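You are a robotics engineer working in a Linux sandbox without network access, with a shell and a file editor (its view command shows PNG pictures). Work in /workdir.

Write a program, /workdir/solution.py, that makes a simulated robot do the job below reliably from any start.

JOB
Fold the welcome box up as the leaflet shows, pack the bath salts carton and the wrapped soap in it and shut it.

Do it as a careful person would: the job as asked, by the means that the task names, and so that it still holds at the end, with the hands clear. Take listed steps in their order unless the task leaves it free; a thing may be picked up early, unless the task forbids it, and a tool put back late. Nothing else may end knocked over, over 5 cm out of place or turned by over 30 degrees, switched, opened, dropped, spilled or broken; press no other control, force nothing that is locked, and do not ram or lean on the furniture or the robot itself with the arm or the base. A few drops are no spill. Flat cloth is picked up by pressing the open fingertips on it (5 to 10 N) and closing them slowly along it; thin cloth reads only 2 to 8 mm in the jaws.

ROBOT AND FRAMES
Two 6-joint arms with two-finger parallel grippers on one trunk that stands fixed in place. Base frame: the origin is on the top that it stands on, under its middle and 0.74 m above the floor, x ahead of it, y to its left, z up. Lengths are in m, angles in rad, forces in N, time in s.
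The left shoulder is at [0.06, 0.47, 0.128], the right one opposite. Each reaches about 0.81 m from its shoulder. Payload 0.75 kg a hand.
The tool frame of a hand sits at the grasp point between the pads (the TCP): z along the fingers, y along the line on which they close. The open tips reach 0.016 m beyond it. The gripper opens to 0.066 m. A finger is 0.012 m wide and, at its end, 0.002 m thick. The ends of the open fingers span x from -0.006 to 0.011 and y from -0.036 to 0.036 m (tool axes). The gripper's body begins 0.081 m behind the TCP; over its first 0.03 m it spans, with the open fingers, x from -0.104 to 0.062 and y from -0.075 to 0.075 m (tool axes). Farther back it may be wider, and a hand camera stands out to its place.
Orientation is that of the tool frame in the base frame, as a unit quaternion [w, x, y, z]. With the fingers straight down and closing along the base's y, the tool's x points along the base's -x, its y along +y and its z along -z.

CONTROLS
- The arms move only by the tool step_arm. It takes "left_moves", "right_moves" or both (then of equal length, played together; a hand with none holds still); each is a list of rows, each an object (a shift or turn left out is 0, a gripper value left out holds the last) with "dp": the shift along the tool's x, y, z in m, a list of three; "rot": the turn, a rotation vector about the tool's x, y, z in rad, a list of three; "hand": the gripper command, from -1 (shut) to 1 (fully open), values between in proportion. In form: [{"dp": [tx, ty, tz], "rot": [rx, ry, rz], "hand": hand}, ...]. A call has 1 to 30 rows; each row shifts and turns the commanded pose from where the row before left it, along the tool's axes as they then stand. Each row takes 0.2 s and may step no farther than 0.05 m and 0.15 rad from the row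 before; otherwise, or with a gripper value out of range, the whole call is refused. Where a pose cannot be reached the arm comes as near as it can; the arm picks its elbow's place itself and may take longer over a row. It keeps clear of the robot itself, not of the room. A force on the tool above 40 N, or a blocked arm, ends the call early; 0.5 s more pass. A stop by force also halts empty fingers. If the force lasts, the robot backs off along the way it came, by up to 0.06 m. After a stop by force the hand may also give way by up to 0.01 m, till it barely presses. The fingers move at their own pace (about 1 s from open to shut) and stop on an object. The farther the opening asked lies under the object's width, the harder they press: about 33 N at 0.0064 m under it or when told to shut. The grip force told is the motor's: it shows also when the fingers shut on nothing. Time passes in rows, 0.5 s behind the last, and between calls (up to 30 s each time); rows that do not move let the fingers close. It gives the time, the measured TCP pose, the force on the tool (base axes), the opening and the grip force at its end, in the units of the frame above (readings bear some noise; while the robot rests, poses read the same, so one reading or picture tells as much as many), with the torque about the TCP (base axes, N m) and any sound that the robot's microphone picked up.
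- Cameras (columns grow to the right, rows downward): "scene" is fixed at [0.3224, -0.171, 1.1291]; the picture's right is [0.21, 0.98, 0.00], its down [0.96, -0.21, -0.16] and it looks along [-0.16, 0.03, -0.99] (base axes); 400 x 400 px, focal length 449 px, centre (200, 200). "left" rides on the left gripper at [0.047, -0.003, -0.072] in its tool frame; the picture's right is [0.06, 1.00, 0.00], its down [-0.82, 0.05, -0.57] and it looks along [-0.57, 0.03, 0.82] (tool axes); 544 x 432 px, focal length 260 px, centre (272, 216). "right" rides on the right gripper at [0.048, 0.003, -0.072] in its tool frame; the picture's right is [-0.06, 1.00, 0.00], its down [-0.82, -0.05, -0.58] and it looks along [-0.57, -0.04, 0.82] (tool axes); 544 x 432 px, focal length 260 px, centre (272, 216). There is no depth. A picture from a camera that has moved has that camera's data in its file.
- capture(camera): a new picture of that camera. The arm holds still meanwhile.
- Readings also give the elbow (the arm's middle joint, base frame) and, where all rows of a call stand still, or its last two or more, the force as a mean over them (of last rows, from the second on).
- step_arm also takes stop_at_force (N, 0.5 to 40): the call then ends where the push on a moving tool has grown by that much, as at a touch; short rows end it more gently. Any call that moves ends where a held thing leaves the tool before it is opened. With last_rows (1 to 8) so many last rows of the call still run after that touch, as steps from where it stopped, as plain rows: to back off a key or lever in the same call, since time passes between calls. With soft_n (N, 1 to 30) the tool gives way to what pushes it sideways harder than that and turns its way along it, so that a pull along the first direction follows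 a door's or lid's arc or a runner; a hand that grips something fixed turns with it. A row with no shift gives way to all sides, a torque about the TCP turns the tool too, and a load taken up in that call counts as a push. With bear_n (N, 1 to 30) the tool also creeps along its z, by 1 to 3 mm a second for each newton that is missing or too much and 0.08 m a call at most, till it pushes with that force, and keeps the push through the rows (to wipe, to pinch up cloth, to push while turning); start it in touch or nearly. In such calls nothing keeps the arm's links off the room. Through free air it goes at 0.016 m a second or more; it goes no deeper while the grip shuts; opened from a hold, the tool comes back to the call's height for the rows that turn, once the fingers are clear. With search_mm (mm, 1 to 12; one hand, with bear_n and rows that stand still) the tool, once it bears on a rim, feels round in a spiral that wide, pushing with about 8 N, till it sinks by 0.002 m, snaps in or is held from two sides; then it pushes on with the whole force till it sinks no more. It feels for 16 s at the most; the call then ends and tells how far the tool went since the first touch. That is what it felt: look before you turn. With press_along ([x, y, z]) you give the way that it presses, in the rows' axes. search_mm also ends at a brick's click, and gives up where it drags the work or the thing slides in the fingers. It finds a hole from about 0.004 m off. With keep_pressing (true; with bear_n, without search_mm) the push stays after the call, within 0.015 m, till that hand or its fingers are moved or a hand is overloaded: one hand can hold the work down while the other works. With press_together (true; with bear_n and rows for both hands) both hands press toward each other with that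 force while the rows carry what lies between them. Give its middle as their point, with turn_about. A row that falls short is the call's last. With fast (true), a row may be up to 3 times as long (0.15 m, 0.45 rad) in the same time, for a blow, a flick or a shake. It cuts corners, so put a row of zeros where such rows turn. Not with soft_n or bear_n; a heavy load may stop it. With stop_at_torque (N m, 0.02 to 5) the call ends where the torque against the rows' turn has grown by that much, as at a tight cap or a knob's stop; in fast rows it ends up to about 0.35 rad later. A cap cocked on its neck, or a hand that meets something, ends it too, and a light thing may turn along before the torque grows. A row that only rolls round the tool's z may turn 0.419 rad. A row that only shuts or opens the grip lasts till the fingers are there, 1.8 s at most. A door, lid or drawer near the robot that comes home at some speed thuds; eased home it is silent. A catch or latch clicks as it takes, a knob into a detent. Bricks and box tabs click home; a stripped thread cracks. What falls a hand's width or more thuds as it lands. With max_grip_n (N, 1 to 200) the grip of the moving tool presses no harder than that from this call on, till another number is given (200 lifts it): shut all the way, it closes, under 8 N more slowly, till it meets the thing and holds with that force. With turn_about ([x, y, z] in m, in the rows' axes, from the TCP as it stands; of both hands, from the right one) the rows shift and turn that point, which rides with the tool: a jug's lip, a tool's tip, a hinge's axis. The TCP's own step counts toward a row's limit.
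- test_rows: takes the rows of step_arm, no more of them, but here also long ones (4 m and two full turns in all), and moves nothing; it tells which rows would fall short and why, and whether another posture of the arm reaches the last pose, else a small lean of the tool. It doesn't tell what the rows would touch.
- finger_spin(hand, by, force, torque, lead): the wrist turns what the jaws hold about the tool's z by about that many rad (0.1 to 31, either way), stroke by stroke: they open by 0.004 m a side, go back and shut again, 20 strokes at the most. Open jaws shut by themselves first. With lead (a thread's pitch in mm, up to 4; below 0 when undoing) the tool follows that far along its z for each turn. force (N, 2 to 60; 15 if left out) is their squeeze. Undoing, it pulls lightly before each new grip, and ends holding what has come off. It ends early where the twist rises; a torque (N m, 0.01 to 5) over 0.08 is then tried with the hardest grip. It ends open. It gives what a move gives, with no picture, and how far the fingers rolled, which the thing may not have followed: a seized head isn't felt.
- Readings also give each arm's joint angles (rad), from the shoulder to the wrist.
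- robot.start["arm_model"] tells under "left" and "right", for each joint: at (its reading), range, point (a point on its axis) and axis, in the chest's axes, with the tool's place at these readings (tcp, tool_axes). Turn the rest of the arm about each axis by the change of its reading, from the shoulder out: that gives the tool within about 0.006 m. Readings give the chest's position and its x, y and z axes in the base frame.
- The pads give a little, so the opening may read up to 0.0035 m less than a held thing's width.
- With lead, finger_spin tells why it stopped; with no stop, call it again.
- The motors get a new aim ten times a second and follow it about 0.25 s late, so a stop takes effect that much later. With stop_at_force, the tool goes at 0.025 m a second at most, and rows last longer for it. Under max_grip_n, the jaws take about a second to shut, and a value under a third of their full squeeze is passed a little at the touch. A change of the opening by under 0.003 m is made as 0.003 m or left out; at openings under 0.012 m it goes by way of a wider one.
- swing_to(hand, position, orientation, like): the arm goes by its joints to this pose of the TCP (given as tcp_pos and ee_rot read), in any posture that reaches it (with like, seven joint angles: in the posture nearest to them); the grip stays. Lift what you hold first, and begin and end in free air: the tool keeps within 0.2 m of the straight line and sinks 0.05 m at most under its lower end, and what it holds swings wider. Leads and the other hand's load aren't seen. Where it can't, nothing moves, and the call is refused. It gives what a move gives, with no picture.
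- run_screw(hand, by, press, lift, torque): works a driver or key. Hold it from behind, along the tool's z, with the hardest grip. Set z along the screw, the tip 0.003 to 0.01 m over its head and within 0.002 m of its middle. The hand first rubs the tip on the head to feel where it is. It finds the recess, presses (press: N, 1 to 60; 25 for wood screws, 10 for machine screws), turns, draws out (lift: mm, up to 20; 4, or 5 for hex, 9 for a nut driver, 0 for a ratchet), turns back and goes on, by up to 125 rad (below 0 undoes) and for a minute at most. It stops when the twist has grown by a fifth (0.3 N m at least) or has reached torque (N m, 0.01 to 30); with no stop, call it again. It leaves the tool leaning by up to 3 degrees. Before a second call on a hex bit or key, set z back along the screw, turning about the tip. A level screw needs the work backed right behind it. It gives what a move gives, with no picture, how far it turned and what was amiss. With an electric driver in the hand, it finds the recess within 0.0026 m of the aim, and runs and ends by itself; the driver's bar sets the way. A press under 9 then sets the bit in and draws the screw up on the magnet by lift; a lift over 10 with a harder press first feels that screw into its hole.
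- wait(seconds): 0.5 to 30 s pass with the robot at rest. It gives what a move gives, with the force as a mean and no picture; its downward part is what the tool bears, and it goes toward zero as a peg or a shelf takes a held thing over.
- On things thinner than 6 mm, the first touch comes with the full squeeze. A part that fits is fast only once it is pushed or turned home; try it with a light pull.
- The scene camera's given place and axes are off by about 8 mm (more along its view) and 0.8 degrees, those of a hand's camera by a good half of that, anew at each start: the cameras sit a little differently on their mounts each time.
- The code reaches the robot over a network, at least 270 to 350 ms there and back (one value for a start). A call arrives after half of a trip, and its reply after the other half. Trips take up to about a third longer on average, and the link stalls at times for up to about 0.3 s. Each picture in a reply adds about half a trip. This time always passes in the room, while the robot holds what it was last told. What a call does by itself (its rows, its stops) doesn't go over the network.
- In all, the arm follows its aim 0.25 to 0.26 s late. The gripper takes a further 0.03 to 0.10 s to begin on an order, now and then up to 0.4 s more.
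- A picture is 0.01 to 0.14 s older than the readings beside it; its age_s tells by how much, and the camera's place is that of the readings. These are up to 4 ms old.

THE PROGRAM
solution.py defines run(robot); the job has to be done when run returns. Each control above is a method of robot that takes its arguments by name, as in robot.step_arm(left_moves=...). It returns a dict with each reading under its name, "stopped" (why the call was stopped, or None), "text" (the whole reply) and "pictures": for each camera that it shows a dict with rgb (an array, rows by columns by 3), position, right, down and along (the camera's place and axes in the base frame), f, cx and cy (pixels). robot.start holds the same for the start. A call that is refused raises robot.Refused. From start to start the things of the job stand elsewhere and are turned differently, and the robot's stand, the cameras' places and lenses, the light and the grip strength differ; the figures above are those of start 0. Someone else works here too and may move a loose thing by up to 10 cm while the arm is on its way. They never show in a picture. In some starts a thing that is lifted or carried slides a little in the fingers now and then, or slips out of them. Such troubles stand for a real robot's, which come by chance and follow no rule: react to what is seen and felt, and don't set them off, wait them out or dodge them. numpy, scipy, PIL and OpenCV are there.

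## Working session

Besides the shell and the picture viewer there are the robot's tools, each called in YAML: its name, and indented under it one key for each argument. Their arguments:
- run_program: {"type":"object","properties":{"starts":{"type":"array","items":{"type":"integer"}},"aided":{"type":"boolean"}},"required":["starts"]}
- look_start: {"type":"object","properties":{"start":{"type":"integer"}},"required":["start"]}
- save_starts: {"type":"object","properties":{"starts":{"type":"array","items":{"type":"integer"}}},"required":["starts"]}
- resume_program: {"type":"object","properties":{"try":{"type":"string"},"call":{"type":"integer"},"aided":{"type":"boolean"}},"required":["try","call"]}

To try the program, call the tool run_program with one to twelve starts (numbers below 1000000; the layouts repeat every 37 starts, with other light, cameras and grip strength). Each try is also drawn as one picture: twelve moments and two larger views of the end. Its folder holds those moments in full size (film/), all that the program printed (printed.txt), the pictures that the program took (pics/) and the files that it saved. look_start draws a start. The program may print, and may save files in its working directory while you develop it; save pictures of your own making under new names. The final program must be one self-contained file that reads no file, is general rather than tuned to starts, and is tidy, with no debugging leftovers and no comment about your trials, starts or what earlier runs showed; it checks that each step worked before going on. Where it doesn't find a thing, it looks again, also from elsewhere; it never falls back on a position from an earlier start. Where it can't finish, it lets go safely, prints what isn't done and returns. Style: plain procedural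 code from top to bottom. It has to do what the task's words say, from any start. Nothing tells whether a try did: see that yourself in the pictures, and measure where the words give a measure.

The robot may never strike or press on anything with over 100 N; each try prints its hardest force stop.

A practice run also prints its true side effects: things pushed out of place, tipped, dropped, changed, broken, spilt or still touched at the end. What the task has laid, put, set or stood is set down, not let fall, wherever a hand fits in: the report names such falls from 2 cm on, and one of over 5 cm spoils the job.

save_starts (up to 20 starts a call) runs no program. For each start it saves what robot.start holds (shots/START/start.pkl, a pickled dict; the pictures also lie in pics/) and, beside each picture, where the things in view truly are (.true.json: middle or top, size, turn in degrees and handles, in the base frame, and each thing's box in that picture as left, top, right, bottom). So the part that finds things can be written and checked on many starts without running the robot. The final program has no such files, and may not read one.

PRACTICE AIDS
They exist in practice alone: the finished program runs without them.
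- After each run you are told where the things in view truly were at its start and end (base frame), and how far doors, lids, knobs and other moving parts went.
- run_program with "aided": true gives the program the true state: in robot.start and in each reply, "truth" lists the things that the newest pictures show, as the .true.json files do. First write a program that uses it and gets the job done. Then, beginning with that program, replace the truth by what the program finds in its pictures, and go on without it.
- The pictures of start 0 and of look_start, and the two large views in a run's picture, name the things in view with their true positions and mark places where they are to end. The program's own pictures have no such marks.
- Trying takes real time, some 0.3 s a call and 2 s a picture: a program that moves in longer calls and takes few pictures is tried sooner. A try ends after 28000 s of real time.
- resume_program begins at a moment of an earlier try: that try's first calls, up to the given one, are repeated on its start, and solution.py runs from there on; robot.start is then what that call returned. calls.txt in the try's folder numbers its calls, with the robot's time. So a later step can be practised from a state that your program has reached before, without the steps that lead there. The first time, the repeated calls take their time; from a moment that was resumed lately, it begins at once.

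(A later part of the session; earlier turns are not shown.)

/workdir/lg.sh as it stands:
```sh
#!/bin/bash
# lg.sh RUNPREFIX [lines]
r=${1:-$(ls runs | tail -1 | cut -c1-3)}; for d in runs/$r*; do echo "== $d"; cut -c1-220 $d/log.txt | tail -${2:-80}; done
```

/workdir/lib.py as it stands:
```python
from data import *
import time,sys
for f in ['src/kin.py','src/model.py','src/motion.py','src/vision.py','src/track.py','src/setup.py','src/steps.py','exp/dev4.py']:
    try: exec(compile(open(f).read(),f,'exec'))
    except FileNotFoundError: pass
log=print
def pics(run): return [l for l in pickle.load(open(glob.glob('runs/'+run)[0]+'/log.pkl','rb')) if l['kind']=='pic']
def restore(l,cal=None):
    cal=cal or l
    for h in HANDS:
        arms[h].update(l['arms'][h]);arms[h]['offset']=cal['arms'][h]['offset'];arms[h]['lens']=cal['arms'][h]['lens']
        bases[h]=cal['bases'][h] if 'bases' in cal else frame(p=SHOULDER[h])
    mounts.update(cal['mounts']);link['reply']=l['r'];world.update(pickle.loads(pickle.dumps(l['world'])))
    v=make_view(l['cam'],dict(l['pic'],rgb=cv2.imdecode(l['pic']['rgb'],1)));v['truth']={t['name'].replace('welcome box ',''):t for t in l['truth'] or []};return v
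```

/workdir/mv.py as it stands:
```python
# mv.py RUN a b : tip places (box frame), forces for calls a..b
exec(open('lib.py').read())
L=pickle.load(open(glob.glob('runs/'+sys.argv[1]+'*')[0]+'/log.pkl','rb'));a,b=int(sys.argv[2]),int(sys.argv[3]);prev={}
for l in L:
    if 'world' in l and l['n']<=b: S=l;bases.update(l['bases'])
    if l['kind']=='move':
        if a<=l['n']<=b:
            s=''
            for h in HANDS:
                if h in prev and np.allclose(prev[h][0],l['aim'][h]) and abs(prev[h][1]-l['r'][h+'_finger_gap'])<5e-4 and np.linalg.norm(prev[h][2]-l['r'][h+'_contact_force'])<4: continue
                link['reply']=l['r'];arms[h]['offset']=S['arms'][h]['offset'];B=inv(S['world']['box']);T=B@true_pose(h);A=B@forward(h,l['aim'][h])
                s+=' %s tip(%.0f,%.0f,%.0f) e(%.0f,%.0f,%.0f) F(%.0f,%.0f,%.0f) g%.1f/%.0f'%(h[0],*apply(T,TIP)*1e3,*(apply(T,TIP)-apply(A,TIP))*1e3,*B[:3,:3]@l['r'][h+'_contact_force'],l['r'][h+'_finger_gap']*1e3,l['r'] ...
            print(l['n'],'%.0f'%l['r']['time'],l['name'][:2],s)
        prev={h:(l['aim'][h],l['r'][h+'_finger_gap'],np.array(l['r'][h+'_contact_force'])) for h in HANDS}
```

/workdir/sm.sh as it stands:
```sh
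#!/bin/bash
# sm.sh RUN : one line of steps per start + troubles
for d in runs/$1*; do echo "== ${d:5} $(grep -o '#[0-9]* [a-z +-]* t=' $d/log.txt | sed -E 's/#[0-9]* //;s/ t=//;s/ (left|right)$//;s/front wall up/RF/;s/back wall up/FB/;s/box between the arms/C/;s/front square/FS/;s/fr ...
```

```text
truly, at the end (base frame, m): welcome box middle [0.265, 0.004, 0.001], turned 90.0 degrees; bath salts carton middle [0.14, -0.247, 0.009], turned -147.0 degrees; welcome box inside top [0.261, 0.004, 0.002], turned 90.0 degrees; wrapped soap middle [0.015, -0.217, 0.009], turned -18.0 degrees; welcome box left lid wing middle [0.197, -0.095, 0.114], turned to 0.6 degrees (shut 90.0, open 0.0); welcome box right lid wing middle [0.198, 0.103, 0.114], turned to 1.0 degrees (shut 90.0, open 0.0); welcome box right wall top middle [0.265, 0.088, 0.058], turned to 95.3 degrees (shut 90.0, open 0.0); welcome box left front ear middle [0.297, -0.083, 0.028], turned to 81.8 degrees (shut 90.0, open 0.0); welcome box right outer wall middle [0.265, 0.09, 0.03], turned to 89.5 degrees (shut 90.0, open 0.0); welcome box right inner wall middle [0.265, 0.085, 0.03], turned to 84.1 degrees (shut 90.0, open 0.0); welcome box tuck flap middle [0.183, 0.004, 0.191], turned to 0.0 degrees (shut 90.0, open 0.0); welcome box left back ear middle [0.233, -0.081, 0.029], turned to 86.0 degrees (shut 90.0, open 0.0); welcome box right back ear middle [0.233, 0.088, 0.029], turned to 89.5 degrees (shut 90.0, open 0.0); welcome box left wall top middle [0.265, -0.141, 0.001], turned to 0.3 degrees (shut 90.0, open 0.0); welcome box left inner wall middle [0.265, -0.172, 0.001], turned to -0.1 degrees (shut 90.0, open 0.0); welcome box lid middle [0.197, 0.004, 0.112], turned to -8.5 degrees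 (shut 90.0, open 0.0)
truly, parts that move: welcome box front wall turns from 90 (shut) to 0 (open) degrees: 0 at the start, -31.7 to 152.3 on the way, 89.8 at the end; welcome box left front ear turns from 90 (shut) to 0 (open) degrees: -0 at the start, -27.3 to 145.7 on the way, 81.8 at the end; welcome box right front ear turns from 90 (shut) to 0 (open) degrees: -0 at the start, -27.3 to 146.6 on the way, 89.5 at the end; welcome box left outer wall turns from 90 (shut) to 0 (open) degrees: -0 at the start, -0.4 to 14.8 on the way, 0.1 at the end; welcome box left wall top turns from 90 (shut) to 0 (open) degrees: 0 at the start, -0.1 to 0.6 on the way, 0.3 at the end; welcome box right outer wall turns from 90 (shut) to 0 (open) degrees: -0 at the start, -1.1 to 90.5 on the way, 89.5 at the end; welcome box left inner wall turns from 90 (shut) to 0 (open) degrees: 0 at the start, -0.1 to 0 on the way, -0.1 at the end; welcome box back wall turns from 90 (shut) to 0 (open) degrees: -0 at the start, -0 to 141.8 on the way, 88 at the end
front wall up: stopped in row 6 (right hand): the held thing left the tool; the commanded pose is now the measured one
side wall+: stopped in row 1 (left hand): the force on the tool passed its limit at 43 N (the readings are from after the stop); the commanded pose is now the measured one

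start 231: the program ran to its end; ended at 801 s after 496 calls; force stops 0; side effects: none; picture: runs/081_start231/film.png
truly, at the start (base frame, m): welcome box middle [0.236, 0.016, 0.001], turned 90.0 degrees; bath salts carton middle [0.262, -0.17, 0.011], turned -15.0 degrees; welcome box inside top [0.232, 0.016, 0.002], turned 90.0 degrees; wrapped soap middle [0.053, -0.134, 0.01], turned 11.0 degrees; welcome box front wall middle [0.32, 0.016, 0.001], turned to 0.0 degrees (shut 90.0, open 0.0); welcome box right front ear middle [0.319, 0.124, 0.001], turned to -0.0 degrees (shut 90.0, open 0.0); welcome box left front ear middle [0.319, -0.092, 0.001], turned to -0.0 degrees (shut 90.0, open 0.0); welcome box right outer wall middle [0.236, 0.13, 0.001], turned to -0.0 degrees (shut 90.0, open 0.0); welcome box left outer wall middle [0.236, -0.099, 0.001], turned to -0.0 degrees (shut 90.0, open 0.0); welcome box right wall top middle [0.236, 0.161, 0.001], turned to -0.0 degrees (shut 90.0, open 0.0); welcome box left wall top middle [0.236, -0.129, 0.001], turned to -0.0 degrees (shut 90.0, open 0.0); welcome box back wall middle [0.151, 0.016, 0.001], turned to -0.0 degrees (shut 90.0, open 0.0); welcome box right inner wall middle [0.236, 0.192, 0.001], turned to -0.0 degrees (shut 90.0, open 0.0); welcome box left inner wall middle [0.236, -0.16, 0.001], turned to -0.0 degrees (shut 90.0, open 0.0); welcome box right back ear middle [0.153, 0.124, 0.001], turned to 0.0 degrees (shut 90.0, open 0.0); welcome box left back ear middle [0.153, -0.092, 0.001], turned to 0.0 degrees (shut 90.0, open 0.0)
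truly, at the end (base frame, m): welcome box middle [0.256, -0.017, 0.001], turned 90.0 degrees; bath salts carton middle [0.263, -0.322, 0.009], turned -16.0 degrees; welcome box inside top [0.252, -0.017, 0.002], turned 90.0 degrees; wrapped soap middle [-0.007, -0.196, 0.009], turned 10.0 degrees; welcome box right lid wing middle [0.191, 0.082, 0.114], turned to 0.3 degrees (shut 90.0, open 0.0); welcome box left lid wing middle [0.191, -0.116, 0.114], turned to 0.7 degrees (shut 90.0, open 0.0); welcome box left wall top middle [0.256, -0.101, 0.058], turned to 87.8 degrees (shut 90.0, open 0.0); welcome box right wall top middle [0.256, 0.067, 0.058], turned to 87.8 degrees (shut 90.0, open 0.0); welcome box tuck flap middle [0.18, -0.017, 0.192], turned to 0.2 degrees (shut 90.0, open 0.0); welcome box right outer wall middle [0.256, 0.069, 0.03], turned to 89.6 degrees (shut 90.0, open 0.0); welcome box left outer wall middle [0.256, -0.103, 0.03], turned to 89.6 degrees (shut 90.0, open 0.0); welcome box left inner wall middle [0.256, -0.098, 0.03], turned to 92.6 degrees (shut 90.0, open 0.0); welcome box right inner wall middle [0.256, 0.064, 0.03], turned to 92.6 degrees (shut 90.0, open 0.0); welcome box lid middle [0.191, -0.017, 0.112], turned to -7.5 degrees (shut 90.0, open 0.0); welcome box front wall middle [0.313, -0.017, 0.029], turned to 89.2 degrees (shut 90.0, open 0.0); welcome box back wall middle [0.2, -0.017, 0.03], turned to 89.1 degrees (shut 90.0, open 0.0)
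truly, parts that move: welcome box front wall turns from 90 (shut) to 0 (open) degrees: 0 at the start, -27 to 151.3 on the way, 89.2 at the end; welcome box right front ear turns from 90 (shut) to 0 (open) degrees: -0 at the start, -24.2 to 146.6 on the way, 89.9 at the end; welcome box left front ear turns from 90 (shut) to 0 (open) degrees: -0 at the start, -24.2 to 146.6 on the way, 89.6 at the end; welcome box right outer wall turns from 90 (shut) to 0 (open) degrees: -0 at the start, -2.1 to 90.5 on the way, 89.6 at the end; welcome box left outer wall turns from 90 (shut) to 0 (open) degrees: -0 at the start, -0.1 to 90.5 on the way, 89.6 at the end; welcome box right wall top turns from 90 (shut) to 0 (open) degrees: -0 at the start, -0 to 91.7 on the way, 87.8 at the end; welcome box left wall top turns from 90 (shut) to 0 (open) degrees: -0 at the start, -0.1 to 101.2 on the way, 87.8 at the end; welcome box back wall turns from 90 (shut) to 0 (open) degrees: -0 at the start, -0 to 142.3 on the way, 89.1 at the end

start 234: the program ran to its end; ended at 812 s after 520 calls; force stops 0; side effects: none; picture: runs/081_start234/film.png
truly, at the start (base frame, m): welcome box middle [0.215, 0.034, 0.001], turned 98.0 degrees; bath salts carton middle [0.115, -0.314, 0.009], turned -32.0 degrees; welcome box inside top [0.212, 0.034, 0.002], turned 98.0 degrees; wrapped soap middle [0.015, -0.176, 0.009], turned -127.0 degrees; welcome box front wall middle [0.299, 0.046, 0.001], turned to 0.0 degrees (shut 90.0, open 0.0); welcome box left front ear middle [0.313, -0.061, 0.001], turned to -0.0 degrees (shut 90.0, open 0.0); welcome box left outer wall middle [0.231, -0.079, 0.001], turned to -0.0 degrees (shut 90.0, open 0.0); welcome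 box left wall top middle [0.236, -0.11, 0.001], turned to 0.0 degrees (shut 90.0, open 0.0); welcome box left inner wall middle [0.24, -0.14, 0.001], turned to 0.0 degrees (shut 90.0, open 0.0); welcome box right front ear middle [0.283, 0.153, 0.001], turned to -0.0 degrees (shut 90.0, open 0.0); welcome box back wall middle [0.132, 0.023, 0.001], turned to -0.0 degrees (shut 90.0, open 0.0); welcome box left back ear middle [0.148, -0.084, 0.001], turned to 0.0 degrees (shut 90.0, open 0.0); welcome box right outer wall middle [0.2, 0.148, 0.001], turned to -0.0 degrees (shut 90.0, open 0.0); welcome box right wall top middle [0.195, 0.178, 0.001], turned to 0.0 degrees (shut 90.0, open 0.0); welcome box right back ear middle [0.118, 0.13, 0.001], turned to 0.0 degrees (shut 90.0, open 0.0); welcome box right inner wall middle [0.191, 0.208, 0.001], turned to 0.0 degrees (shut 90.0, open 0.0)
truly, at the end (base frame, m): welcome box middle [0.255, -0.022, 0.001], turned 91.0 degrees; bath salts carton middle [0.115, -0.314, 0.009], turned -32.0 degrees; welcome box inside top [0.251, -0.022, 0.002], turned 91.0 degrees; wrapped soap middle [0.014, -0.204, 0.009], turned -127.0 degrees; welcome box right lid wing middle [0.19, 0.076, 0.114], turned to 0.5 degrees (shut 90.0, open 0.0); welcome box left lid wing middle [0.192, -0.121, 0.114], turned to 0.6 degrees (shut 90.0, open 0.0); welcome box right wall top middle [0.254, 0.062, 0.058], turned to 87.5 degrees (shut 90.0, open 0.0); welcome box left wall top middle [0.256, -0.105, 0.058], turned to 88.9 degrees (shut 90.0, open 0.0); welcome box tuck flap middle [0.182, -0.022, 0.192], turned to 0.2 degrees (shut 90.0, open 0.0); welcome box right outer wall middle [0.254, 0.064, 0.03], turned to 89.5 degrees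 (shut 90.0, open 0.0); welcome box right inner wall middle [0.254, 0.059, 0.03], turned to 92.0 degrees (shut 90.0, open 0.0); welcome box left outer wall middle [0.256, -0.108, 0.03], turned to 89.6 degrees (shut 90.0, open 0.0); welcome box left inner wall middle [0.256, -0.103, 0.03], turned to 91.5 degrees (shut 90.0, open 0.0); welcome box lid middle [0.191, -0.022, 0.113], turned to -6.2 degrees (shut 90.0, open 0.0); welcome box left back ear middle [0.224, -0.106, 0.028], turned to 89.5 degrees (shut 90.0, open 0.0); welcome box front wall middle [0.311, -0.021, 0.029], turned to 89.2 degrees (shut 90.0, open 0.0)
truly, parts that move: welcome box front wall turns from 90 (shut) to 0 (open) degrees: 0 at the start, -25.7 to 152.3 on the way, 89.2 at the end; welcome box left front ear turns from 90 (shut) to 0 (open) degrees: -0 at the start, -27.2 to 146.5 on the way, 89.5 at the end; welcome box left outer wall turns from 90 (shut) to 0 (open) degrees: -0 at the start, -0.1 to 90.5 on the way, 89.6 at the end; welcome box left wall top turns from 90 (shut) to 0 (open) degrees: 0 at the start, -0.1 to 101.8 on the way, 88.9 at the end; welcome box left inner wall turns from 90 (shut) to 0 (open) degrees: 0 at the start, -0.1 to 95.3 on the way, 91.5 at the end; welcome box right front ear turns from 90 (shut) to 0 (open) degrees: -0 at the start, -27.2 to 145.8 on the way, 89.9 at the end; welcome box back wall turns from 90 (shut) to 0 (open) degrees: -0 at the start, -0 to 142.4 on the way, 89.1 at the end; welcome box left back ear turns from 90 (shut) to 0 (open) degrees: 0 at the start, -0.1 to 147.1 on the way, 89.5 at the end

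start 235: the program ran to its end; ended at 797 s after 501 calls; force stops 0; side effects: none; picture: runs/081_start235/film.png
truly, at the start (base frame, m): welcome box middle [0.163, 0.022, 0.001], turned 56.0 degrees; bath salts carton middle [0.217, -0.2, 0.009], turned -29.0 degrees; welcome box inside top [0.16, 0.024, 0.002], turned 56.0 degrees; wrapped soap middle [0.106, -0.209, 0.01], turned 151.0 degrees; welcome box left front ear middle [0.171, -0.114, 0.001], turned to -0.0 degrees (shut 90.0, open 0.0); welcome box right inner wall middle [0.262, 0.167, 0.001], turned to -0.0 degrees (shut 90.0, open 0.0); welcome box front wall middle [0.233, -0.026, 0.001], turned to 0.0 degrees (shut 90.0, open 0.0); welcome box right wall top middle [0.245, 0.142, 0.001], turned to -0.0 degrees (shut 90.0, open 0.0)
truly, at the end (base frame, m): welcome box middle [0.253, -0.001, 0.001], turned 93.0 degrees; bath salts carton middle [0.218, -0.321, 0.009], turned -31.0 degrees; welcome box inside top [0.249, -0.001, 0.002], turned 93.0 degrees; wrapped soap middle [-0.011, -0.243, 0.009], turned 155.0 degrees; welcome box right lid wing middle [0.186, 0.095, 0.114], turned to 0.6 degrees (shut 90.0, open 0.0); welcome box left lid wing middle [0.197, -0.103, 0.114], turned to 0.9 degrees (shut 90.0, open 0.0); welcome box right wall top middle [0.249, 0.083, 0.058], turned to 86.0 degrees (shut 90.0, open 0.0); welcome box left wall top middle [0.258, -0.084, 0.058], turned to 87.8 degrees (shut 90.0, open 0.0); welcome box tuck flap middle [0.184, -0.004, 0.193], turned to 0.0 degrees (shut 90.0, open 0.0); welcome box right outer wall middle [0.249, 0.085, 0.03], turned to 89.5 degrees (shut 90.0, open 0.0); welcome box right inner wall middle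 [0.249, 0.08, 0.03], turned to 93.2 degrees (shut 90.0, open 0.0); welcome box left outer wall middle [0.258, -0.087, 0.03], turned to 89.6 degrees (shut 90.0, open 0.0); welcome box left inner wall middle [0.257, -0.082, 0.03], turned to 92.6 degrees (shut 90.0, open 0.0); welcome box lid middle [0.191, -0.004, 0.113], turned to -4.2 degrees (shut 90.0, open 0.0); welcome box left back ear middle [0.226, -0.086, 0.028], turned to 89.5 degrees (shut 90.0, open 0.0); welcome box front wall middle [0.309, 0.002, 0.029], turned to 89.1 degrees (shut 90.0, open 0.0)
truly, parts that move: welcome box left front ear turns from 90 (shut) to 0 (open) degrees: -0 at the start, -27.5 to 145.9 on the way, 89.5 at the end; welcome box right inner wall turns from 90 (shut) to 0 (open) degrees: -0 at the start, -0.3 to 105.4 on the way, 93.2 at the end; welcome box front wall turns from 90 (shut) to 0 (open) degrees: 0 at the start, -30.1 to 153 on the way, 89.1 at the end; welcome box right wall top turns from 90 (shut) to 0 (open) degrees: -0 at the start, -0 to 88.7 on the way, 86 at the end; welcome box right back ear turns from 90 (shut) to 0 (open) degrees: -0 at the start, -1.6 to 148.2 on the way, 89.9 at the end; welcome box right outer wall turns from 90 (shut) to 0 (open) degrees: -0 at the start, -1.2 to 90.5 on the way, 89.5 at the end; welcome box right lid wing turns from 90 (shut) to 0 (open) degrees: 0 at the start, 0 to 0.8 on the way, 0.6 at the end; welcome box right front ear turns from 90 (shut) to 0 (open) degrees: -0 at the start, -27.5 to 146.6 on the way, 89.8 at the end

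start 237: the program ran to its end; ended at 778 s after 479 calls; force stops 0; side effects: none; picture: runs/081_start237/film.png
truly, at the start (base frame, m): welcome box middle [0.226, 0.029, 0.001], turned 79.0 degrees; bath salts carton middle [0.13, -0.264, 0.009], turned 49.0 degrees; welcome box inside top [0.222, 0.03, 0.002], turned 79.0 degrees; wrapped soap middle [0.008, -0.21, 0.009], turned 26.0 degrees; welcome box front wall middle [0.309, 0.014, 0.001], turned to 0.0 degrees (shut 90.0, open 0.0); welcome box left front ear middle [0.287, -0.092, 0.001], turned to -0.0 degrees (shut 90.0, open 0.0); welcome box left outer wall middle [0.205, -0.083, 0.001], turned to -0.0 degrees (shut 90.0, open 0.0); welcome box right front ear middle [0.327, 0.12, 0.001], turned to -0.0 degrees (shut 90.0, open 0.0); welcome box left wall top middle [0.199, -0.114, 0.001], turned to 0.0 degrees (shut 90.0, open 0.0); welcome box right outer wall middle [0.247, 0.142, 0.001], turned to -0.0 degrees (shut 90.0, open 0.0); welcome box back wall middle [0.143, 0.045, 0.001], turned to -0.0 degrees (shut 90.0, open 0.0); welcome box left inner wall middle [0.193, -0.143, 0.001], turned to 0.0 degrees (shut 90.0, open 0.0); welcome box right wall top middle [0.253, 0.172, 0.001], turned to 0.0 degrees (shut 90.0, open 0.0); welcome box left back ear middle [0.125, -0.062, 0.001], turned to 0.0 degrees (shut 90.0, open 0.0); welcome box right back ear middle [0.165, 0.151, 0.001], turned to 0.0 degrees (shut 90.0, open 0.0); welcome box right inner wall middle [0.259, 0.202, 0.001], turned to 0.0 degrees (shut 90.0, open 0.0)
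truly, at the end (base frame, m): welcome box middle [0.263, -0.021, 0.001], turned 90.0 degrees; bath salts carton middle [0.13, -0.264, 0.009], turned 49.0 degrees; welcome box inside top [0.259, -0.021, 0.002], turned 90.0 degrees; wrapped soap middle [0.008, -0.21, 0.009], turned 26.0 degrees; welcome box right lid wing middle [0.199, 0.078, 0.114], turned to 0.5 degrees (shut 90.0, open 0.0); welcome box left lid wing middle [0.2, -0.12, 0.114], turned to 1.1 degrees (shut 90.0, open 0.0); welcome box right wall top middle [0.262, 0.063, 0.058], turned to 86.3 degrees (shut 90.0, open 0.0); welcome box left wall top middle [0.263, -0.105, 0.058], turned to 88.3 degrees (shut 90.0, open 0.0); welcome box tuck flap middle [0.191, -0.021, 0.192], turned to 0.5 degrees (shut 90.0, open 0.0); welcome box right outer wall middle [0.262, 0.065, 0.03], turned to 89.5 degrees (shut 90.0, open 0.0); welcome box left outer wall middle [0.263, -0.107, 0.03], turned to 89.6 degrees (shut 90.0, open 0.0); welcome box right inner wall middle [0.262, 0.06, 0.03], turned to 93.4 degrees (shut 90.0, open 0.0); welcome box left inner wall middle [0.263, -0.103, 0.03], turned to 92.1 degrees (shut 90.0, open 0.0); welcome box lid middle [0.2, -0.021, 0.113], turned to -5.3 degrees (shut 90.0, open 0.0); welcome box left back ear middle [0.231, -0.105, 0.028], turned to 89.5 degrees (shut 90.0, open 0.0); welcome box front wall middle [0.319, -0.021, 0.029], turned to 89.1 degrees (shut 90.0, open 0.0)
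truly, parts that move: welcome box front wall turns from 90 (shut) to 0 (open) degrees: 0 at the start, -34.5 to 150.6 on the way, 89.1 at the end; welcome box left front ear turns from 90 (shut) to 0 (open) degrees: -0 at the start, -22.2 to 146.2 on the way, 89.5 at the end; welcome box left outer wall turns from 90 (shut) to 0 (open) degrees: -0 at the start, -2.4 to 90.5 on the way, 89.6 at the end; welcome box right front ear turns from 90 (shut) to 0 (open) degrees: -0 at the start, -22.2 to 147.6 on the way, 89.8 at the end; welcome box left wall top turns from 90 (shut) to 0 (open) degrees: 0 at the start, 0 to 101.1 on the way, 88.3 at the end; welcome box right outer wall turns from 90 (shut) to 0 (open) degrees: -0 at the start, -1.8 to 90.5 on the way, 89.5 at the end; welcome box back wall turns from 90 (shut) to 0 (open) degrees: -0 at the start, -0 to 143.7 on the way, 89 at the end; welcome box left inner wall turns from 90 (shut) to 0 (open) degrees: 0 at the start, 0 to 97 on the way, 92.1 at the end
```

```bash
cd /workdir; ./sm.sh 081; grep -H -E " (crack|row1|row7|slid|pressed) |click" runs/081*/log.txt | cut -c15-130 | sed 's/log.txt://; s/ p[0-9]*$//; s/  */ /g; s/ [fb]e[+-]=\(89\|90\)//g; s/gap //'
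```

```text
== 081_start156 RF RF RF RF FB FB C front fe- be- fe+ be+ S- S+ pB  t=823
509 stopped
== 081_start203 RF RF RF RF RF FB FB C front fe- be- fe+ be+ S- S+ pB  t=899
549 stopped
== 081_start209 RF RF RF RF RF RF FB FB C C front fe- be- fe+ be+ FS S- C S+ pB  t=1060
659 stopped
== 081_start211 RF RF RF RF RF RF FB FB C C front fe- be- fe+ be+ S- S+ pB  t=1021
614 stopped
== 081_start226 RF RF RF FB C front fe+ be+ fe- be- S+ S- pB  t=756
460 stopped
== 081_start229 RF fB RF RF RF FB C front fe+ be+ fe- be- S+ S+ S+ C S+ S+  t=897
452   ! ['stopped in row 1 (left hand): the force on the tool passed its limit at 43 N (the readings']
452   PRINT side wall+: stopped in row 1 (left hand): the force on the tool passed its limit at 43 N (the readings are from after the stop); the comma
565 stopped
== 081_start231 RF RF RF RF RF FB C front fe+ be+ fe- be- S+ S- pB  t=799
496 stopped
== 081_start234 RF RF RF RF FB FB C front fe+ be+ fe- be- S+ S+ S- pB  t=810
520 stopped
== 081_start235 RF RF RF RF RF FB C front fe+ be+ fe- be- S+ S- pB  t=796
501 stopped
== 081_start237 RF RF RF FB C front fe+ be+ fe- be- S+ S- pB  t=776
479 stopped
156/412 crack o-=90 r-=30 i-=11 B=92 1.5/0 1.1/24 box(4,-6,1)
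156/420 row1 o-=90 r-=99 i-=11 F=85 B=89 54.8/0 1.1/24 box(5,-6,5)
156/432 row7 o-=90 r-=85 i-=95 F=86 B=87 6.2/6 1.1/24 box(1,-3,1)
156/435 ! ['heard: click, click']
156/436 pressed o-=90 r-=88 i-=92 F=87 B=87 6.4/9 31.9/0 box(2,-6,0)
156/474 crack o+=90 r+=39 i+=12 F=87 B=87 5.7/14 2.2/0 box(-1,-1,-1)
156/480 row1 o+=90 r+=99 i+=10 F=87 B=87 5.7/14 54.6/0 box(0,-1,-1)
156/491 row7 o+=90 r+=78 i+=103 F=87 B=87 5.7/14 5.9/6 box(0,-1,-1)
156/492 ! ['heard: click, click']
156/493 pressed o+=90 r+=89 i+=92 F=89 B=89 5.7/14 6.4/6 box(0,-1,-1)
203/448 crack o-=90 r-=54 i-=10 be-=91 B=86 2.9/1 0.9/33 box(-5,-1,-4)
203/456 row1 o-=90 r-=88 i-=19 be-=93 F=89 B=84 52.0/1 0.9/33 box(-4,0,-3)
203/466 row7 o-=90 r-=71 i-=109 F=88 B=84 5.8/7 0.9/34 box(-1,-2,-1)
203/470 slid o-=90 r-=82 i-=99 F=88 B=84 6.5/10 31.8/0 box(1,2,0)
203/474 ! ['heard: click, click']
203/475 pressed o-=90 r-=88 i-=92 F=88 B=86 6.1/10 31.8/0 box(-0,2,0)
203/513 crack o+=90 r+=43 i+=11 F=88 5.8/17 1.0/0 box(-1,-2,-0)
203/519 row1 o+=90 r+=97 i+=10 F=88 B=87 5.8/18 52.5/0 box(-1,-2,-0)
203/531 row7 o+=90 r+=73 i+=107 F=88 B=87 5.8/17 6.0/8 box(-2,-1,-0)
203/532 ! ['heard: click, click']
203/533 pressed o+=90 r+=87 i+=93 F=88 B=88 5.8/17 6.3/9 box(-2,-1,-0)
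209/544 crack o-=90 r-=44 i-=10 B=89 1.2/0 0.8/29 box(-4,2,-3)
209/552 row1 o-=90 r-=96 i-=10 F=90 B=86 53.0/1 0.8/29 box(-4,1,-3)
209/563 row7 o-=90 r-=73 i-=107 F=88 B=86 5.9/6 0.8/29 box(0,0,-0)
209/566 ! ['heard: click, click']
209/567 pressed o-=90 r-=88 i-=93 F=88 B=86 6.2/7 32.0/0 box(1,2,-0)
209/623 crack o+=90 r+=32 i+=12 F=88 B=87 5.9/15 2.0/0 box(-4,-2,0)
209/629 row1 o+=90 r+=98 i+=10 F=88 B=87 5.9/14 54.6/0 box(-4,-2,0)
209/641 row7 o+=90 r+=84 i+=97 F=88 B=87 5.9/15 5.9/7 box(-2,-2,0)
209/642 ! ['heard: click, click']
209/643 pressed o+=90 r+=88 i+=93 F=89 B=89 5.9/15 6.2/8 box(-2,-2,0)
211/516 crack o-=90 r-=40 i-=13 B=92 2.1/0 0.9/28 box(-0,-2,-1)
211/524 row1 o-=90 r-=96 i-=12 F=85 B=89 53.0/0 0.9/28 box(-1,-2,-0)
211/536 row7 o-=90 r-=73 i-=107 F=86 B=88 6.1/7 0.9/28 box(-0,0,-0)
211/539 ! ['heard: click, click']
211/540 pressed o-=90 r-=88 i-=93 F=87 B=88 6.3/7 31.9/0 box(1,2,1)
211/578 crack o+=90 r+=32 i+=12 F=87 B=88 5.9/14 2.7/0 box(-3,-2,1)
211/584 row1 o+=90 r+=99 i+=10 F=87 B=88 5.9/14 51.9/0 box(-3,-2,1)
211/596 row7 o+=90 r+=73 i+=107 F=87 B=88 5.9/14 6.1/5 box(1,-3,1)
211/597 ! ['heard: click, click']
211/598 pressed o+=90 r+=88 i+=93 F=89 B=89 5.9/14 6.3/7 box(-0,-4,1)
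226/367 crack o+=90 r+=45 i+=11 B=88 1.1/0 0.8/33 box(2,-2,2)
226/375 row1 o+=90 r+=95 i+=11 F=89 B=85 54.5/0 0.8/33 box(2,-2,2)
226/387 row7 o+=90 r+=82 i+=98 F=89 B=85 6.1/8 0.8/33 box(0,-3,2)
226/390 ! ['heard: click, click']
226/391 pressed o+=90 r+=88 i+=93 F=89 B=86 6.3/9 31.7/0 box(0,-2,1)
226/425 crack o-=90 r-=31 i-=11 F=89 5.7/17 2.1/0 box(3,-1,1)
226/431 row1 o-=90 r-=100 i-=10 F=89 B=88 5.7/17 54.7/0 box(2,-1,1)
226/442 row7 o-=90 r-=84 i-=97 F=89 B=88 5.7/17 6.1/6 box(2,-1,-0)
226/443 ! ['heard: click, click']
226/444 pressed o-=90 r-=89 i-=92 F=89 B=89 5.7/18 6.3/9 box(2,-1,-0)
229/392 crack o+=90 r+=45 i+=11 B=86 1.8/0 0.7/33 box(2,-3,0)
229/400 row1 o+=90 r+=81 i+=28 F=88 B=83 52.6/0 0.7/33 box(1,-3,0)
229/411 row7 o+=90 r+=71 i+=109 F=88 B=83 5.8/8 0.7/32 box(0,-3,0)
229/415 slid o+=90 r+=78 i+=103 F=88 B=83 6.1/10 31.7/0 box(-1,-2,0)
229/420 pressed o+=90 r+=81 i+=99 F=88 B=84 5.8/8 31.7/0 box(-1,-2,0)
229/445 slid o+=90 r+=88 i+=91 F=88 B=84 0.0/24 65.9/0 box(-1,0,0)
229/452 PRINT side wall+: stopped in row 1 (left hand): the force on the tool passed its limit at 43 N (th
229/487 row1 o+=90 r+=95 i+=84 F=90 B=87 52.6/0 0.7/33 box(3,-2,1)
229/497 row7 o+=90 r+=94 i+=86 F=90 B=87 5.8/9 0.7/32 box(-0,-5,-1)
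229/501 slid o+=90 r+=94 i+=86 F=90 B=87 5.8/11 31.7/0 box(-0,-5,0)
229/506 pressed o+=90 r+=94 i+=86 F=90 B=87 6.1/13 31.7/0 box(-0,-5,0)
229/548 slid o+=90 r+=93 i+=86 F=90 B=88 0.0/25 65.9/0 box(-0,0,0)
229/556 pressed o+=90 r+=96 i+=84 F=90 B=88 0.0/25 65.9/0 box(-0,0,0)
231/401 crack o+=90 r+=43 i+=11 B=86 2.6/0 1.0/27 box(2,-2,1)
231/409 row1 o+=90 r+=87 i+=21 F=90 B=84 54.5/0 1.0/27 box(1,-2,1)
231/420 row7 o+=90 r+=73 i+=108 F=90 B=84 5.9/7 1.0/27 box(-0,-2,2)
231/424 slid o+=90 r+=82 i+=98 F=89 B=84 6.3/8 32.0/0 box(-0,0,1)
231/426 ! ['heard: click, click']
231/427 pressed o+=90 r+=88 i+=92 F=89 B=85 6.3/7 32.0/0 box(-0,0,1)
231/461 crack o-=90 r-=31 i-=11 F=89 5.9/11 2.3/0 box(2,-2,1)
231/467 row1 o-=90 r-=100 i-=9 F=89 B=88 5.9/12 52.1/1 box(2,-2,1)
231/478 row7 o-=90 r-=73 i-=107 F=89 B=88 5.9/11 5.9/6 box(-1,1,-0)
231/479 ! ['heard: click, click']
231/480 pressed o-=90 r-=88 i-=93 F=89 B=89 5.9/12 6.3/7 box(0,1,-0)
234/403 crack o+=90 r+=41 i+=11 be+=91 B=84 1.3/0 0.8/33 box(2,-4,0)
234/411 row1 o+=90 r+=80 i+=32 F=90 B=83 51.9/0 0.8/33 box(1,-4,0)
234/421 row7 o+=90 r+=71 i+=110 F=90 B=84 5.9/8 0.8/33 box(1,-4,1)
234/425 slid o+=90 r+=79 i+=102 F=90 B=84 6.2/8 31.8/0 box(0,-2,0)
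234/430 pressed o+=90 r+=84 i+=97 F=90 B=84 6.2/8 31.8/0 box(1,-2,0)
234/455 slid o+=90 r+=88 i+=92 F=90 B=84 0.0/26 65.8/0 box(0,-1,-0)
234/456 ! ['heard: click, click']
234/457 pressed o+=90 r+=88 i+=91 F=90 B=87 0.0/26 65.8/0 box(0,-1,-0)
234/487 crack o-=90 r-=28 i-=11 F=89 5.7/17 2.8/0 box(4,-1,1)
234/493 row1 o-=90 r-=100 i-=10 F=89 5.7/18 52.4/1 box(4,-1,1)
234/502 ! ['heard: click, click']
234/504 pressed o-=90 r-=89 i-=92 F=89 B=89 5.7/18 6.3/9 box(3,-0,1)
235/406 crack o+=90 r+=45 i+=11 be+=91 B=84 2.3/0 0.8/32 box(1,-2,1)
235/414 row1 o+=90 r+=80 i+=31 F=89 B=83 54.6/0 0.8/32 box(0,-2,1)
235/424 row7 o+=90 r+=75 i+=105 F=89 B=83 5.9/8 0.8/32 box(0,-1,2)
235/428 slid o+=90 r+=83 i+=97 F=89 B=84 6.2/12 32.0/0 box(-2,2,0)
235/430 ! ['heard: click, click']
235/431 pressed o+=90 r+=88 i+=93 F=89 B=86 6.2/13 32.0/0 box(-2,2,0)
235/465 crack o-=90 r-=19 i-=11 F=89 5.5/20 0.8/0 box(2,-0,-0)
235/471 row1 o-=90 r-=99 i-=10 F=89 5.5/20 52.6/0 box(1,-0,-0)
235/483 row7 o-=90 r-=84 i-=96 F=89 B=87 5.5/20 5.9/8 box(-1,1,-0)
235/484 ! ['heard: click, click']
235/485 pressed o-=90 r-=88 i-=93 F=89 B=88 5.5/20 6.2/12 box(-1,1,-0)
237/381 crack o+=90 r+=42 i+=11 be+=91 B=84 1.2/0 0.8/33 box(3,-3,1)
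237/389 row1 o+=90 r+=78 i+=32 F=89 B=83 53.2/0 0.8/33 box(2,-3,1)
237/400 row7 o+=90 r+=78 i+=102 F=89 B=83 6.0/8 0.8/33 box(1,-1,3)
237/404 slid o+=90 r+=82 i+=98 F=89 B=84 6.2/9 31.8/0 box(-1,5,1)
237/408 ! ['heard: click, click']
237/409 pressed o+=90 r+=88 i+=92 F=87 B=86 6.0/8 31.8/0 box(-1,5,1)
237/443 crack o-=90 r-=33 i-=12 F=87 5.6/19 2.8/0 box(2,-1,0)
237/449 row1 o-=90 r-=98 i-=10 F=87 B=87 5.6/19 52.8/0 box(2,-1,0)
237/461 row7 o-=90 r-=83 i-=97 F=87 B=87 5.6/19 6.0/8 box(1,-1,0)
237/462 ! ['heard: click, click']
237/463 pressed o-=90 r-=88 i-=92 F=89 B=89 5.6/19 6.2/9 box(1,-1,0)
```

```bash
cd /workdir && python3 mv.py 081_start229 436 454; ./lg.sh 081_start229 200 | sed -n '1,14p;/^420/,$p' | cut -c1-170 | grep -v " row"; grep -h "look" runs/081_start2[23]*/log.txt | grep -o " B=[0-9/]*" | tr '\n' ' '
```

```text
438 726 st  l tip(83,-0,68) e(0,-0,0) F(-1,0,1) g0.0/23
439 728 st  l tip(84,0,62) e(1,0,-1) F(-0,0,1) g0.0/23
440 729 st  l tip(84,1,61) e(1,1,-1) F(0,-0,1) g0.0/23
441 730 st  l tip(84,1,60) e(0,1,-1) F(0,-1,1) g0.0/24
442 731 st  l tip(83,0,60) e(0,0,0) F(0,-0,4) g0.0/23
443 732 st  l tip(83,0,60) e(0,0,-0) F(-0,-1,9) g0.0/24
444 733 st 
446 735 st  l tip(83,0,59) e(-1,0,-1) F(-0,-1,15) g0.0/23 r tip(-123,-81,216) e(-2,1,1) F(-1,1,-2) g65.9/0
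447 736 st  l tip(83,1,59) e(0,1,-1) F(2,0,19) g0.0/24
448 737 st 
449 738 st 
450 739 st  l tip(83,1,59) e(-1,1,-1) F(-3,-2,33) g0.0/23
451 740 st 
452 741 st  l tip(83,1,59) e(-1,1,-1) F(0,0,2) g0.0/0
453 743 st  l tip(82,-12,120) e(-0,-2,7) F(-1,-1,-2) g0.0/0
454 745 st  l tip(82,-13,123) e(-0,-3,10) F(0,0,-2) g65.5/0
== runs/081_start229
62 ready [0.221 0.057 1.917] edge 0.374 {'b': array([ 0.191, -0.253,  0.587]), 'w': array([ 0.04 , -0.16 , -0.323])}
62 #0 front wall up t=88 cpu=14 p22
80   look 0.53 (221,57,110) err(0,0,0) F=0/0
80 #1 bath salts carton found bath salts carton t=130 cpu=23 p27
90   look 0.52 (221,57,110) err(0,0,0)
90 #2 front wall up t=143 cpu=25 p33
112   look 0.53 (221,57,110) err(0,0,0) F=0/0
112 #3 front wall up t=184 cpu=35 p38
134   look 0.54 (326,89,109) err(0,1,0) F=0/0
134 #4 front wall up t=217 cpu=38 p43
150   look 0.56 (326,90,110) err(1,1,-0) F=54/55
420     pressed o+=90 r+=81 i+=99 fe+=90 be+=90 F=88 B=84 gap 5.8/8 31.7/0 box(-1,-2,0) p97
421   FORCE left [-4.4, 7.5, 12.3]
432   look 0.54 (264,-24,89) err(1,-0,-0) B=84 L=-7/-6 fe+=86/90 o+=91/90 r+=77/80 i+=110/99
432 #13 side wall+ left t=714 cpu=67 p100
445     slid o+=90 r+=88 i+=91 be+=90 F=88 B=84 gap 0.0/24 65.9/0 box(-1,0,0) p103
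452   FORCE left [0.0, 0.3, 1.6]
460   look 0.53 (264,-24,89) err(1,-0,-0) fe+=100/90 be+=100/90 o+=90/90 r+=81/95 i+=105/84
460 #14 side wall+ left t=750 cpu=71 p106
500   FORCE left [-2.6, 4.1, 13.9]
501     slid o+=90 r+=94 i+=86 F=90 B=87 gap 5.8/11 31.7/0 box(-0,-5,0) p115
506     pressed o+=90 r+=94 i+=86 F=90 B=87 gap 6.1/13 31.7/0 box(-0,-5,0) p116
518   look 0.53 (268,-45,87) err(1,0,-0) fe+=85 be+=93 o+=95/90 r+=72/93 i+=88/86
518 #15 box between the arms t=834 cpu=74 p119
534   look 0.54 (260,-1,90) err(0,-0,-0) be+=86/90 o+=95/90 r+=70/93 i+=90/86
534 #16 side wall+ left t=859 cpu=77 p124
548     slid o+=90 r+=93 i+=86 be+=90 F=90 B=88 gap 0.0/25 65.9/0 box(-0,0,0) p127
556     pressed o+=90 r+=96 i+=84 be+=90 F=90 B=88 gap 0.0/25 65.9/0 box(-0,0,0) p128
565   look 0.55 (260,0,90) err(0,-0,0) fe+=94 be+=94/90 o+=89/90 r+=65/95 i+=110/84
565 #17 side wall+ left t=897 cpu=79 p131
565 stopped
 B=67  B=88  B=67  B=84  B=67  B=88  B=0/  B=69  B=85  B=66  B=89  B=68  B=89 
```

```bash
cd /workdir && cat src/track.py; cat src/setup.py
```

```text
# ---------------------------------------------------------------- following the box as it is folded

def make_sheet():
    """Which panel lies at each millimetre of the flat blank."""
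    sheet = np.full((600, 600), -1, np.int16)
    for k, panel in enumerate(PANELS.values()):
        cv2.fillPoly(sheet, [np.round(panel["outline"] * 1000 + 300).astype(np.int32)], k)
    return sheet


SHEET = make_sheet()
MARKS = {key: values[::2] for key, values in EDGES.items()}


def in_sight(eye, points, frames):
    """Which points no panel hides."""
    ends = (points - frames[:, None, :3, 3]) @ frames[:, :3, :3]
    rays = (eye - frames[:, None, :3, 3]) @ frames[:, :3, :3] - ends
    part = (CARD / 2 - ends[..., 2]) / (rays[..., 2] + 1e-12)
    x, y = ((1000 * (ends[..., k] + part * rays[..., k]) + 300.5).clip(0, 599).astype(int) for k in (0, 1))
    return ~((SHEET[y, x] == np.arange(len(frames))[:, None]) & (part > 0.001) & (part < 1)).any(0)


def edge_map(view, width):
    """For each pixel: the direction and strength of the edge there, whether it shows wood, and whether it counts."""
    if ("edges", width) not in view:
        gx, gy = slopes(np.log(blur(view["rgb"], 0.8) + 20))
        power = (gx * gx + gy * gy).mean(2)
        field = np.dstack([(gx * gx - gy * gy).mean(2), 2 * (gx * gy).mean(2)]) / (blur(power, 2) + 0.02 ** 2)[..., None]
        sigma = np.hypot(0.7, width * view["f"] / np.linalg.norm(view["T"][:3, 3] - world["box"][:3, 3]))
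        field = blur(field * view["clear"][..., None], sigma) * np.hypot(1, sigma) / 2
        field /= np.maximum(np.linalg.norm(field, axis=2, keepdims=True), 1)
        wood = cv2.erode(colours(view)["wood"].astype(np.float32), np.ones((3, 3)))
        view["edges", width] = np.dstack([field, blur(wood, sigma), view["clear"]]).astype(np.float32)
    return view["edges", width]


def evidence(views, box, angles, width):
    """For each mark on the box's edges: how much the views show of it, and how much they should."""
    frames = box @ np.array(list(panel_frames(angles).values()))
    own = frames[MARKS["panel"], :3]
    points = np.einsum("nij,nj->ni", own[..., :3], MARKS["place"]) + own[..., 3]
    along = np.einsum("nij,nj->ni", own[..., :3], MARKS["along"])
    within = points + 0.006 * np.cross(own[..., 2], along)
    shown, due = 0, 0
    for view in views:
        pixels, ahead, inner = project(view, np.array([points, points + 0.001 * along, within]))
        (a, b, _, clear), (_, _, wood, _) = sample(edge_map(view, width), np.array([pixels, inner])).transpose(0, 2, 1)
        u, v = (ahead - pixels).T
        length = np.hypot(u, v) + 1e-9
        weight = np.minimum(length, 0.8) * clear * in_sight(view["T"][:3, 3], points, frames) * (1 - 0.6 * MARKS["creased"])
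        shown = shown + weight * (a * (v * v - u * u) - 2 * b * u * v) / length ** 2 - 0.4 * wood
        due = due + weight
    return shown, due


def agreement(views, width=0.0007):
    shown, due = evidence(views, world["box"], world["angles"], width)
    return shown.sum() / (due.sum() + 10)


def fit_box(views, doubts):
    """Fit the box's place and its folds to the views; `doubts` tells by how many degrees each fold may be off."""
    box, guess = world["box"], np.array([0, 0, 0] + [world["angles"][name] for name in doubts])
    spread = np.array([0.012, 0.012, 0.09] + list(doubts.values()))
    grain = np.array([0.0015, 0.0015, 0.011] + [1.2 if name in ("back", "lid") else 2.5 for name in doubts])
    moves = [(step, doubt / size) for step, doubt, size in zip(np.diag(grain), spread, grain)]
    moves += [(grain * ([0, way, 1] + [0] * len(doubts)), 4) for way in (1, -1)]
    linked = [({"back": 2, "lid": -2.8}, 6), ({"lid": 2, "tuck": -4}, 6)]
    linked += [({"outer" + side: 2, "rim" + side: 2.2, "inner" + side: 1.6}, doubts.get("outer" + side, 0) / 4) for side in "+-"]
    moves = [(np.array([0, 0, 0] + [steps.get(name, 0) for name in doubts]), reach) for steps, reach in linked if reach > 10] + moves
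    moves += [(np.array([0, 0, 0] + [steps.get(name, 0) for name in doubts]), reach) for steps, reach in linked[:2]]

    def state(values):
        return box @ on_table(*values[:3]), dict(world["angles"], **dict(zip(doubts, values[3:])))

    def score(values, width):
        if not (-45 < values.min() and values.max() < 140):
            return -np.inf
        shown, due = evidence(views, *state(values), width)
        return (shown - 0.15 * due).sum() - np.log1p((2 * (values - guess) / spread) ** 2).sum()

    values = guess
    for width, stride, most in ((0.003, 2, 30), (0.0015, 1, 60), (0.0007, 0.5, 3), (0.0007, 0.2, 2)):
        for step, reach in moves:
            count = min(round(reach / stride), most)
            values = max((values + k * stride * step for k in range(-count, count + 1)), key=lambda v: score(v, width))
    values[3:][(guess[3:] == 0) & (abs(values[3:]) < 10)] = 0
    world["box"], world["angles"] = state(values)


def seek_box(views):
    """Find the box, folded as it was, farther from where it was."""
    points = box_points(np.eye(4), world["angles"])[::9]

    def score(poses):
        places = apply(world["box"], placed(poses, points))
        free = (inland(places) > 0) & (from_map(world["room"], places)[..., 1] > 0)
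        return ((share(views[-1:], "anything", places) - 2 * share(views[-1:], "wood", places)) * free).mean(1)

    def edge_score(poses):
        return [evidence(views, world["box"] @ on_table(*pose), world["angles"], 0.003)[0].sum() for pose in poses]

    found = [search(score, (0, 0, turn), (0.15, 0.15, 0), (0.015, 0.015, 1), 2)[0] for turn in np.arange(-0.9, 0.91, 0.06)]
    found = [search(edge_score, pose, (0.021, 0.021, 0), (0.007, 0.007, 1), 1) for pose in found]
    world["box"] = world["box"] @ on_table(*max(found, key=lambda pair: pair[1])[0])


# ---------------------------------------------------------------- getting ready

BOTTLE = np.array([0.02, 0.02, 0.036])


def raise_arms(robot):
    link.update(robot=robot, reply=robot.start)
    for hand in HANDS:
        take_up_pose(hand)
        tool = shifted(read_pose(robot.start, hand), *SHOULDER[hand])
        arms[hand]["lens"] = inv(tool) @ camera_pose(robot.start["pictures"][hand])
    for hand in HANDS:
        swing(hand, raised(arms[hand]["aim"], 0.12))
        swing(hand, REST[hand])


def overview():
    for hand in HANDS:
        rest(hand)
    return take_views()


def look_round():
    """Views from the resting poses, and then with the arms turned to either side."""
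    for turn in (0, 0.5, -0.5):
        for hand in HANDS:
            travel(hand, raised(REST[hand], 0.15 * abs(turn)) + np.sign(SHOULDER[hand][1]) * turn * np.eye(6)[0])
        yield take_views()


def map_room():
    """Note how far each place on the table is from the robot's feet, and from the clutter."""
    places = TABLE[..., :2].reshape(-1, 2)
    rooms = [(cdist(places, low[:, :2]) - low[:, 3]).min(1) for things in (FIXTURES, world["clutter"]) for low in [things[things[:, 2] < 0.06]]]
    world["room"] = np.stack(rooms, 1).reshape(*TABLE.shape[:2], 2).astype(np.float32)


def note_clutter(views):
    """Find the leaflet (in the first three views) and the shampoo bottle, which are to stay where they are."""
    face = leaflet_points(np.linspace(-1, 1, 21), np.linspace(0, 1, 12))
    foot = leaflet_points((-1, 1), np.linspace(0, 2, 12)) * [1, 1, 0]
    world["clutter"] = balls(apply(find_leaflet(views[:3], world["facing"]), np.r_[face, foot]), 0.008)
    soap, _ = find_block(views, SOAP, ITEMS[SOAP], frame(p=(*MIDDLE, ITEMS[SOAP][2] / 2)), 0.45)
    bottle, fit = find_block(views, SOAP, BOTTLE, frame(p=(*MIDDLE, BOTTLE[2] / 2)), 0.45, soap[:3, 3])
    if fit > 0.25:
        world["clutter"] = np.r_[world["clutter"], balls(apply(bottle, [(0, 0, -0.01), (0, 0, 0.025)]), 0.022)]
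    map_room()


def note_item(views, name, enough=0.28):
    """See whether an item is still where it was, else where it is now; tells whether it is in sight."""
    size, known = ITEMS[name], world["items"].get(name)
    near, reach = ((*MIDDLE, 0), 0.45) if known is None else (flat_pose(known), 0.14)
    seen, fit = find_block(views, name, size, shifted(on_table(*near), z=size[2] / 2), reach)
    if fit > enough and (known is None or np.linalg.norm((seen - known)[:3] @ [0.03, 0, 0, 1]) > 0.016):
        world["items"][name] = seen
    return fit > enough


def survey(views):
    """Find the blank, calibrate both arms on it, and find what else is on the table."""
    world["box"], fit = find_blank(views, (*MIDDLE, 0), (0.3, 0.4, np.pi))
    if fit < 0.2:
        raise Trouble("the flat box is not in sight")
    world["facing"] = 0.0 if world["box"][0, 1] > 0 else np.pi
    note_clutter(views)
    near, views = flat_pose(world["box"]), []
    for hand in HANDS:
        rest(other(hand))
        for q in viewpoints(hand, 8):
            travel(hand, q)
            views.append(take_view(hand))
    views = overview() + views
    calibrate(views, [fit_outline(view, find_blank([view], near, (0.08, 0.08, 0.2))[0]) for view in views])
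    if (calibrate(views, [fit_outline(view, world["box"]) for view in views]) > 5).sum() > 3:
        raise Trouble("the views of the flat box do not agree")
    world["edge"] = find_table_edge(views, world["facing"])
    world["table"] = sorted([world["edge"], world["edge"] + 2 * np.cos(world["facing"])])
    note_clutter(views)
    for name in ITEMS:
        note_item(views[:3], name)


def get_ready():
    for views in look_round():
        try:
            return survey(views)
        except Trouble as trouble:
            print("looking round: %s" % trouble)
            set_calibration(np.zeros((7, 6)))
    raise Trouble("the flat box could not be made out")
```

```bash
cd /workdir && grep -n "! \[" runs/081_start229/log.txt | cut -c1-260; sed -n '448,456p' runs/081_start229/calls.txt | cut -c1-250; python3 mv.py 081_start229 138 143
```

```text
3:72   ! ['stopped in row 6 (right hand): the held thing left the tool; the commanded pose is now the']
33:406   ! ['stopped in row 1 (left hand): the held thing left the tool; the commanded pose is now the ']
42:452   ! ['stopped in row 1 (left hand): the force on the tool passed its limit at 43 N (the readings']
448 736.8 s step_arm
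449 737.9 s step_arm
450 738.9 s step_arm
451 740.0 s step_arm
452 741.3 s step_arm
453 742.7 s step_arm
454 744.6 s step_arm
455 746.5 s swing_to
456 748.5 s swing_to
139 227 st  l tip(44,-90,15) e(-1,0,1) F(-4,-4,-2) g65.5/0
140 229 st  l tip(44,-90,15) e(-1,0,2) F(-1,-3,0) g1.4/33
141 236 st  l tip(44,-44,39) e(-1,2,3) F(-3,-0,2) g1.4/33
142 239 st  l tip(44,-75,37) e(-1,-3,2) F(1,1,4) g1.4/33
143 240 st  l tip(44,-73,35) e(-1,-2,1) F(2,1,0) g32.4/0
```

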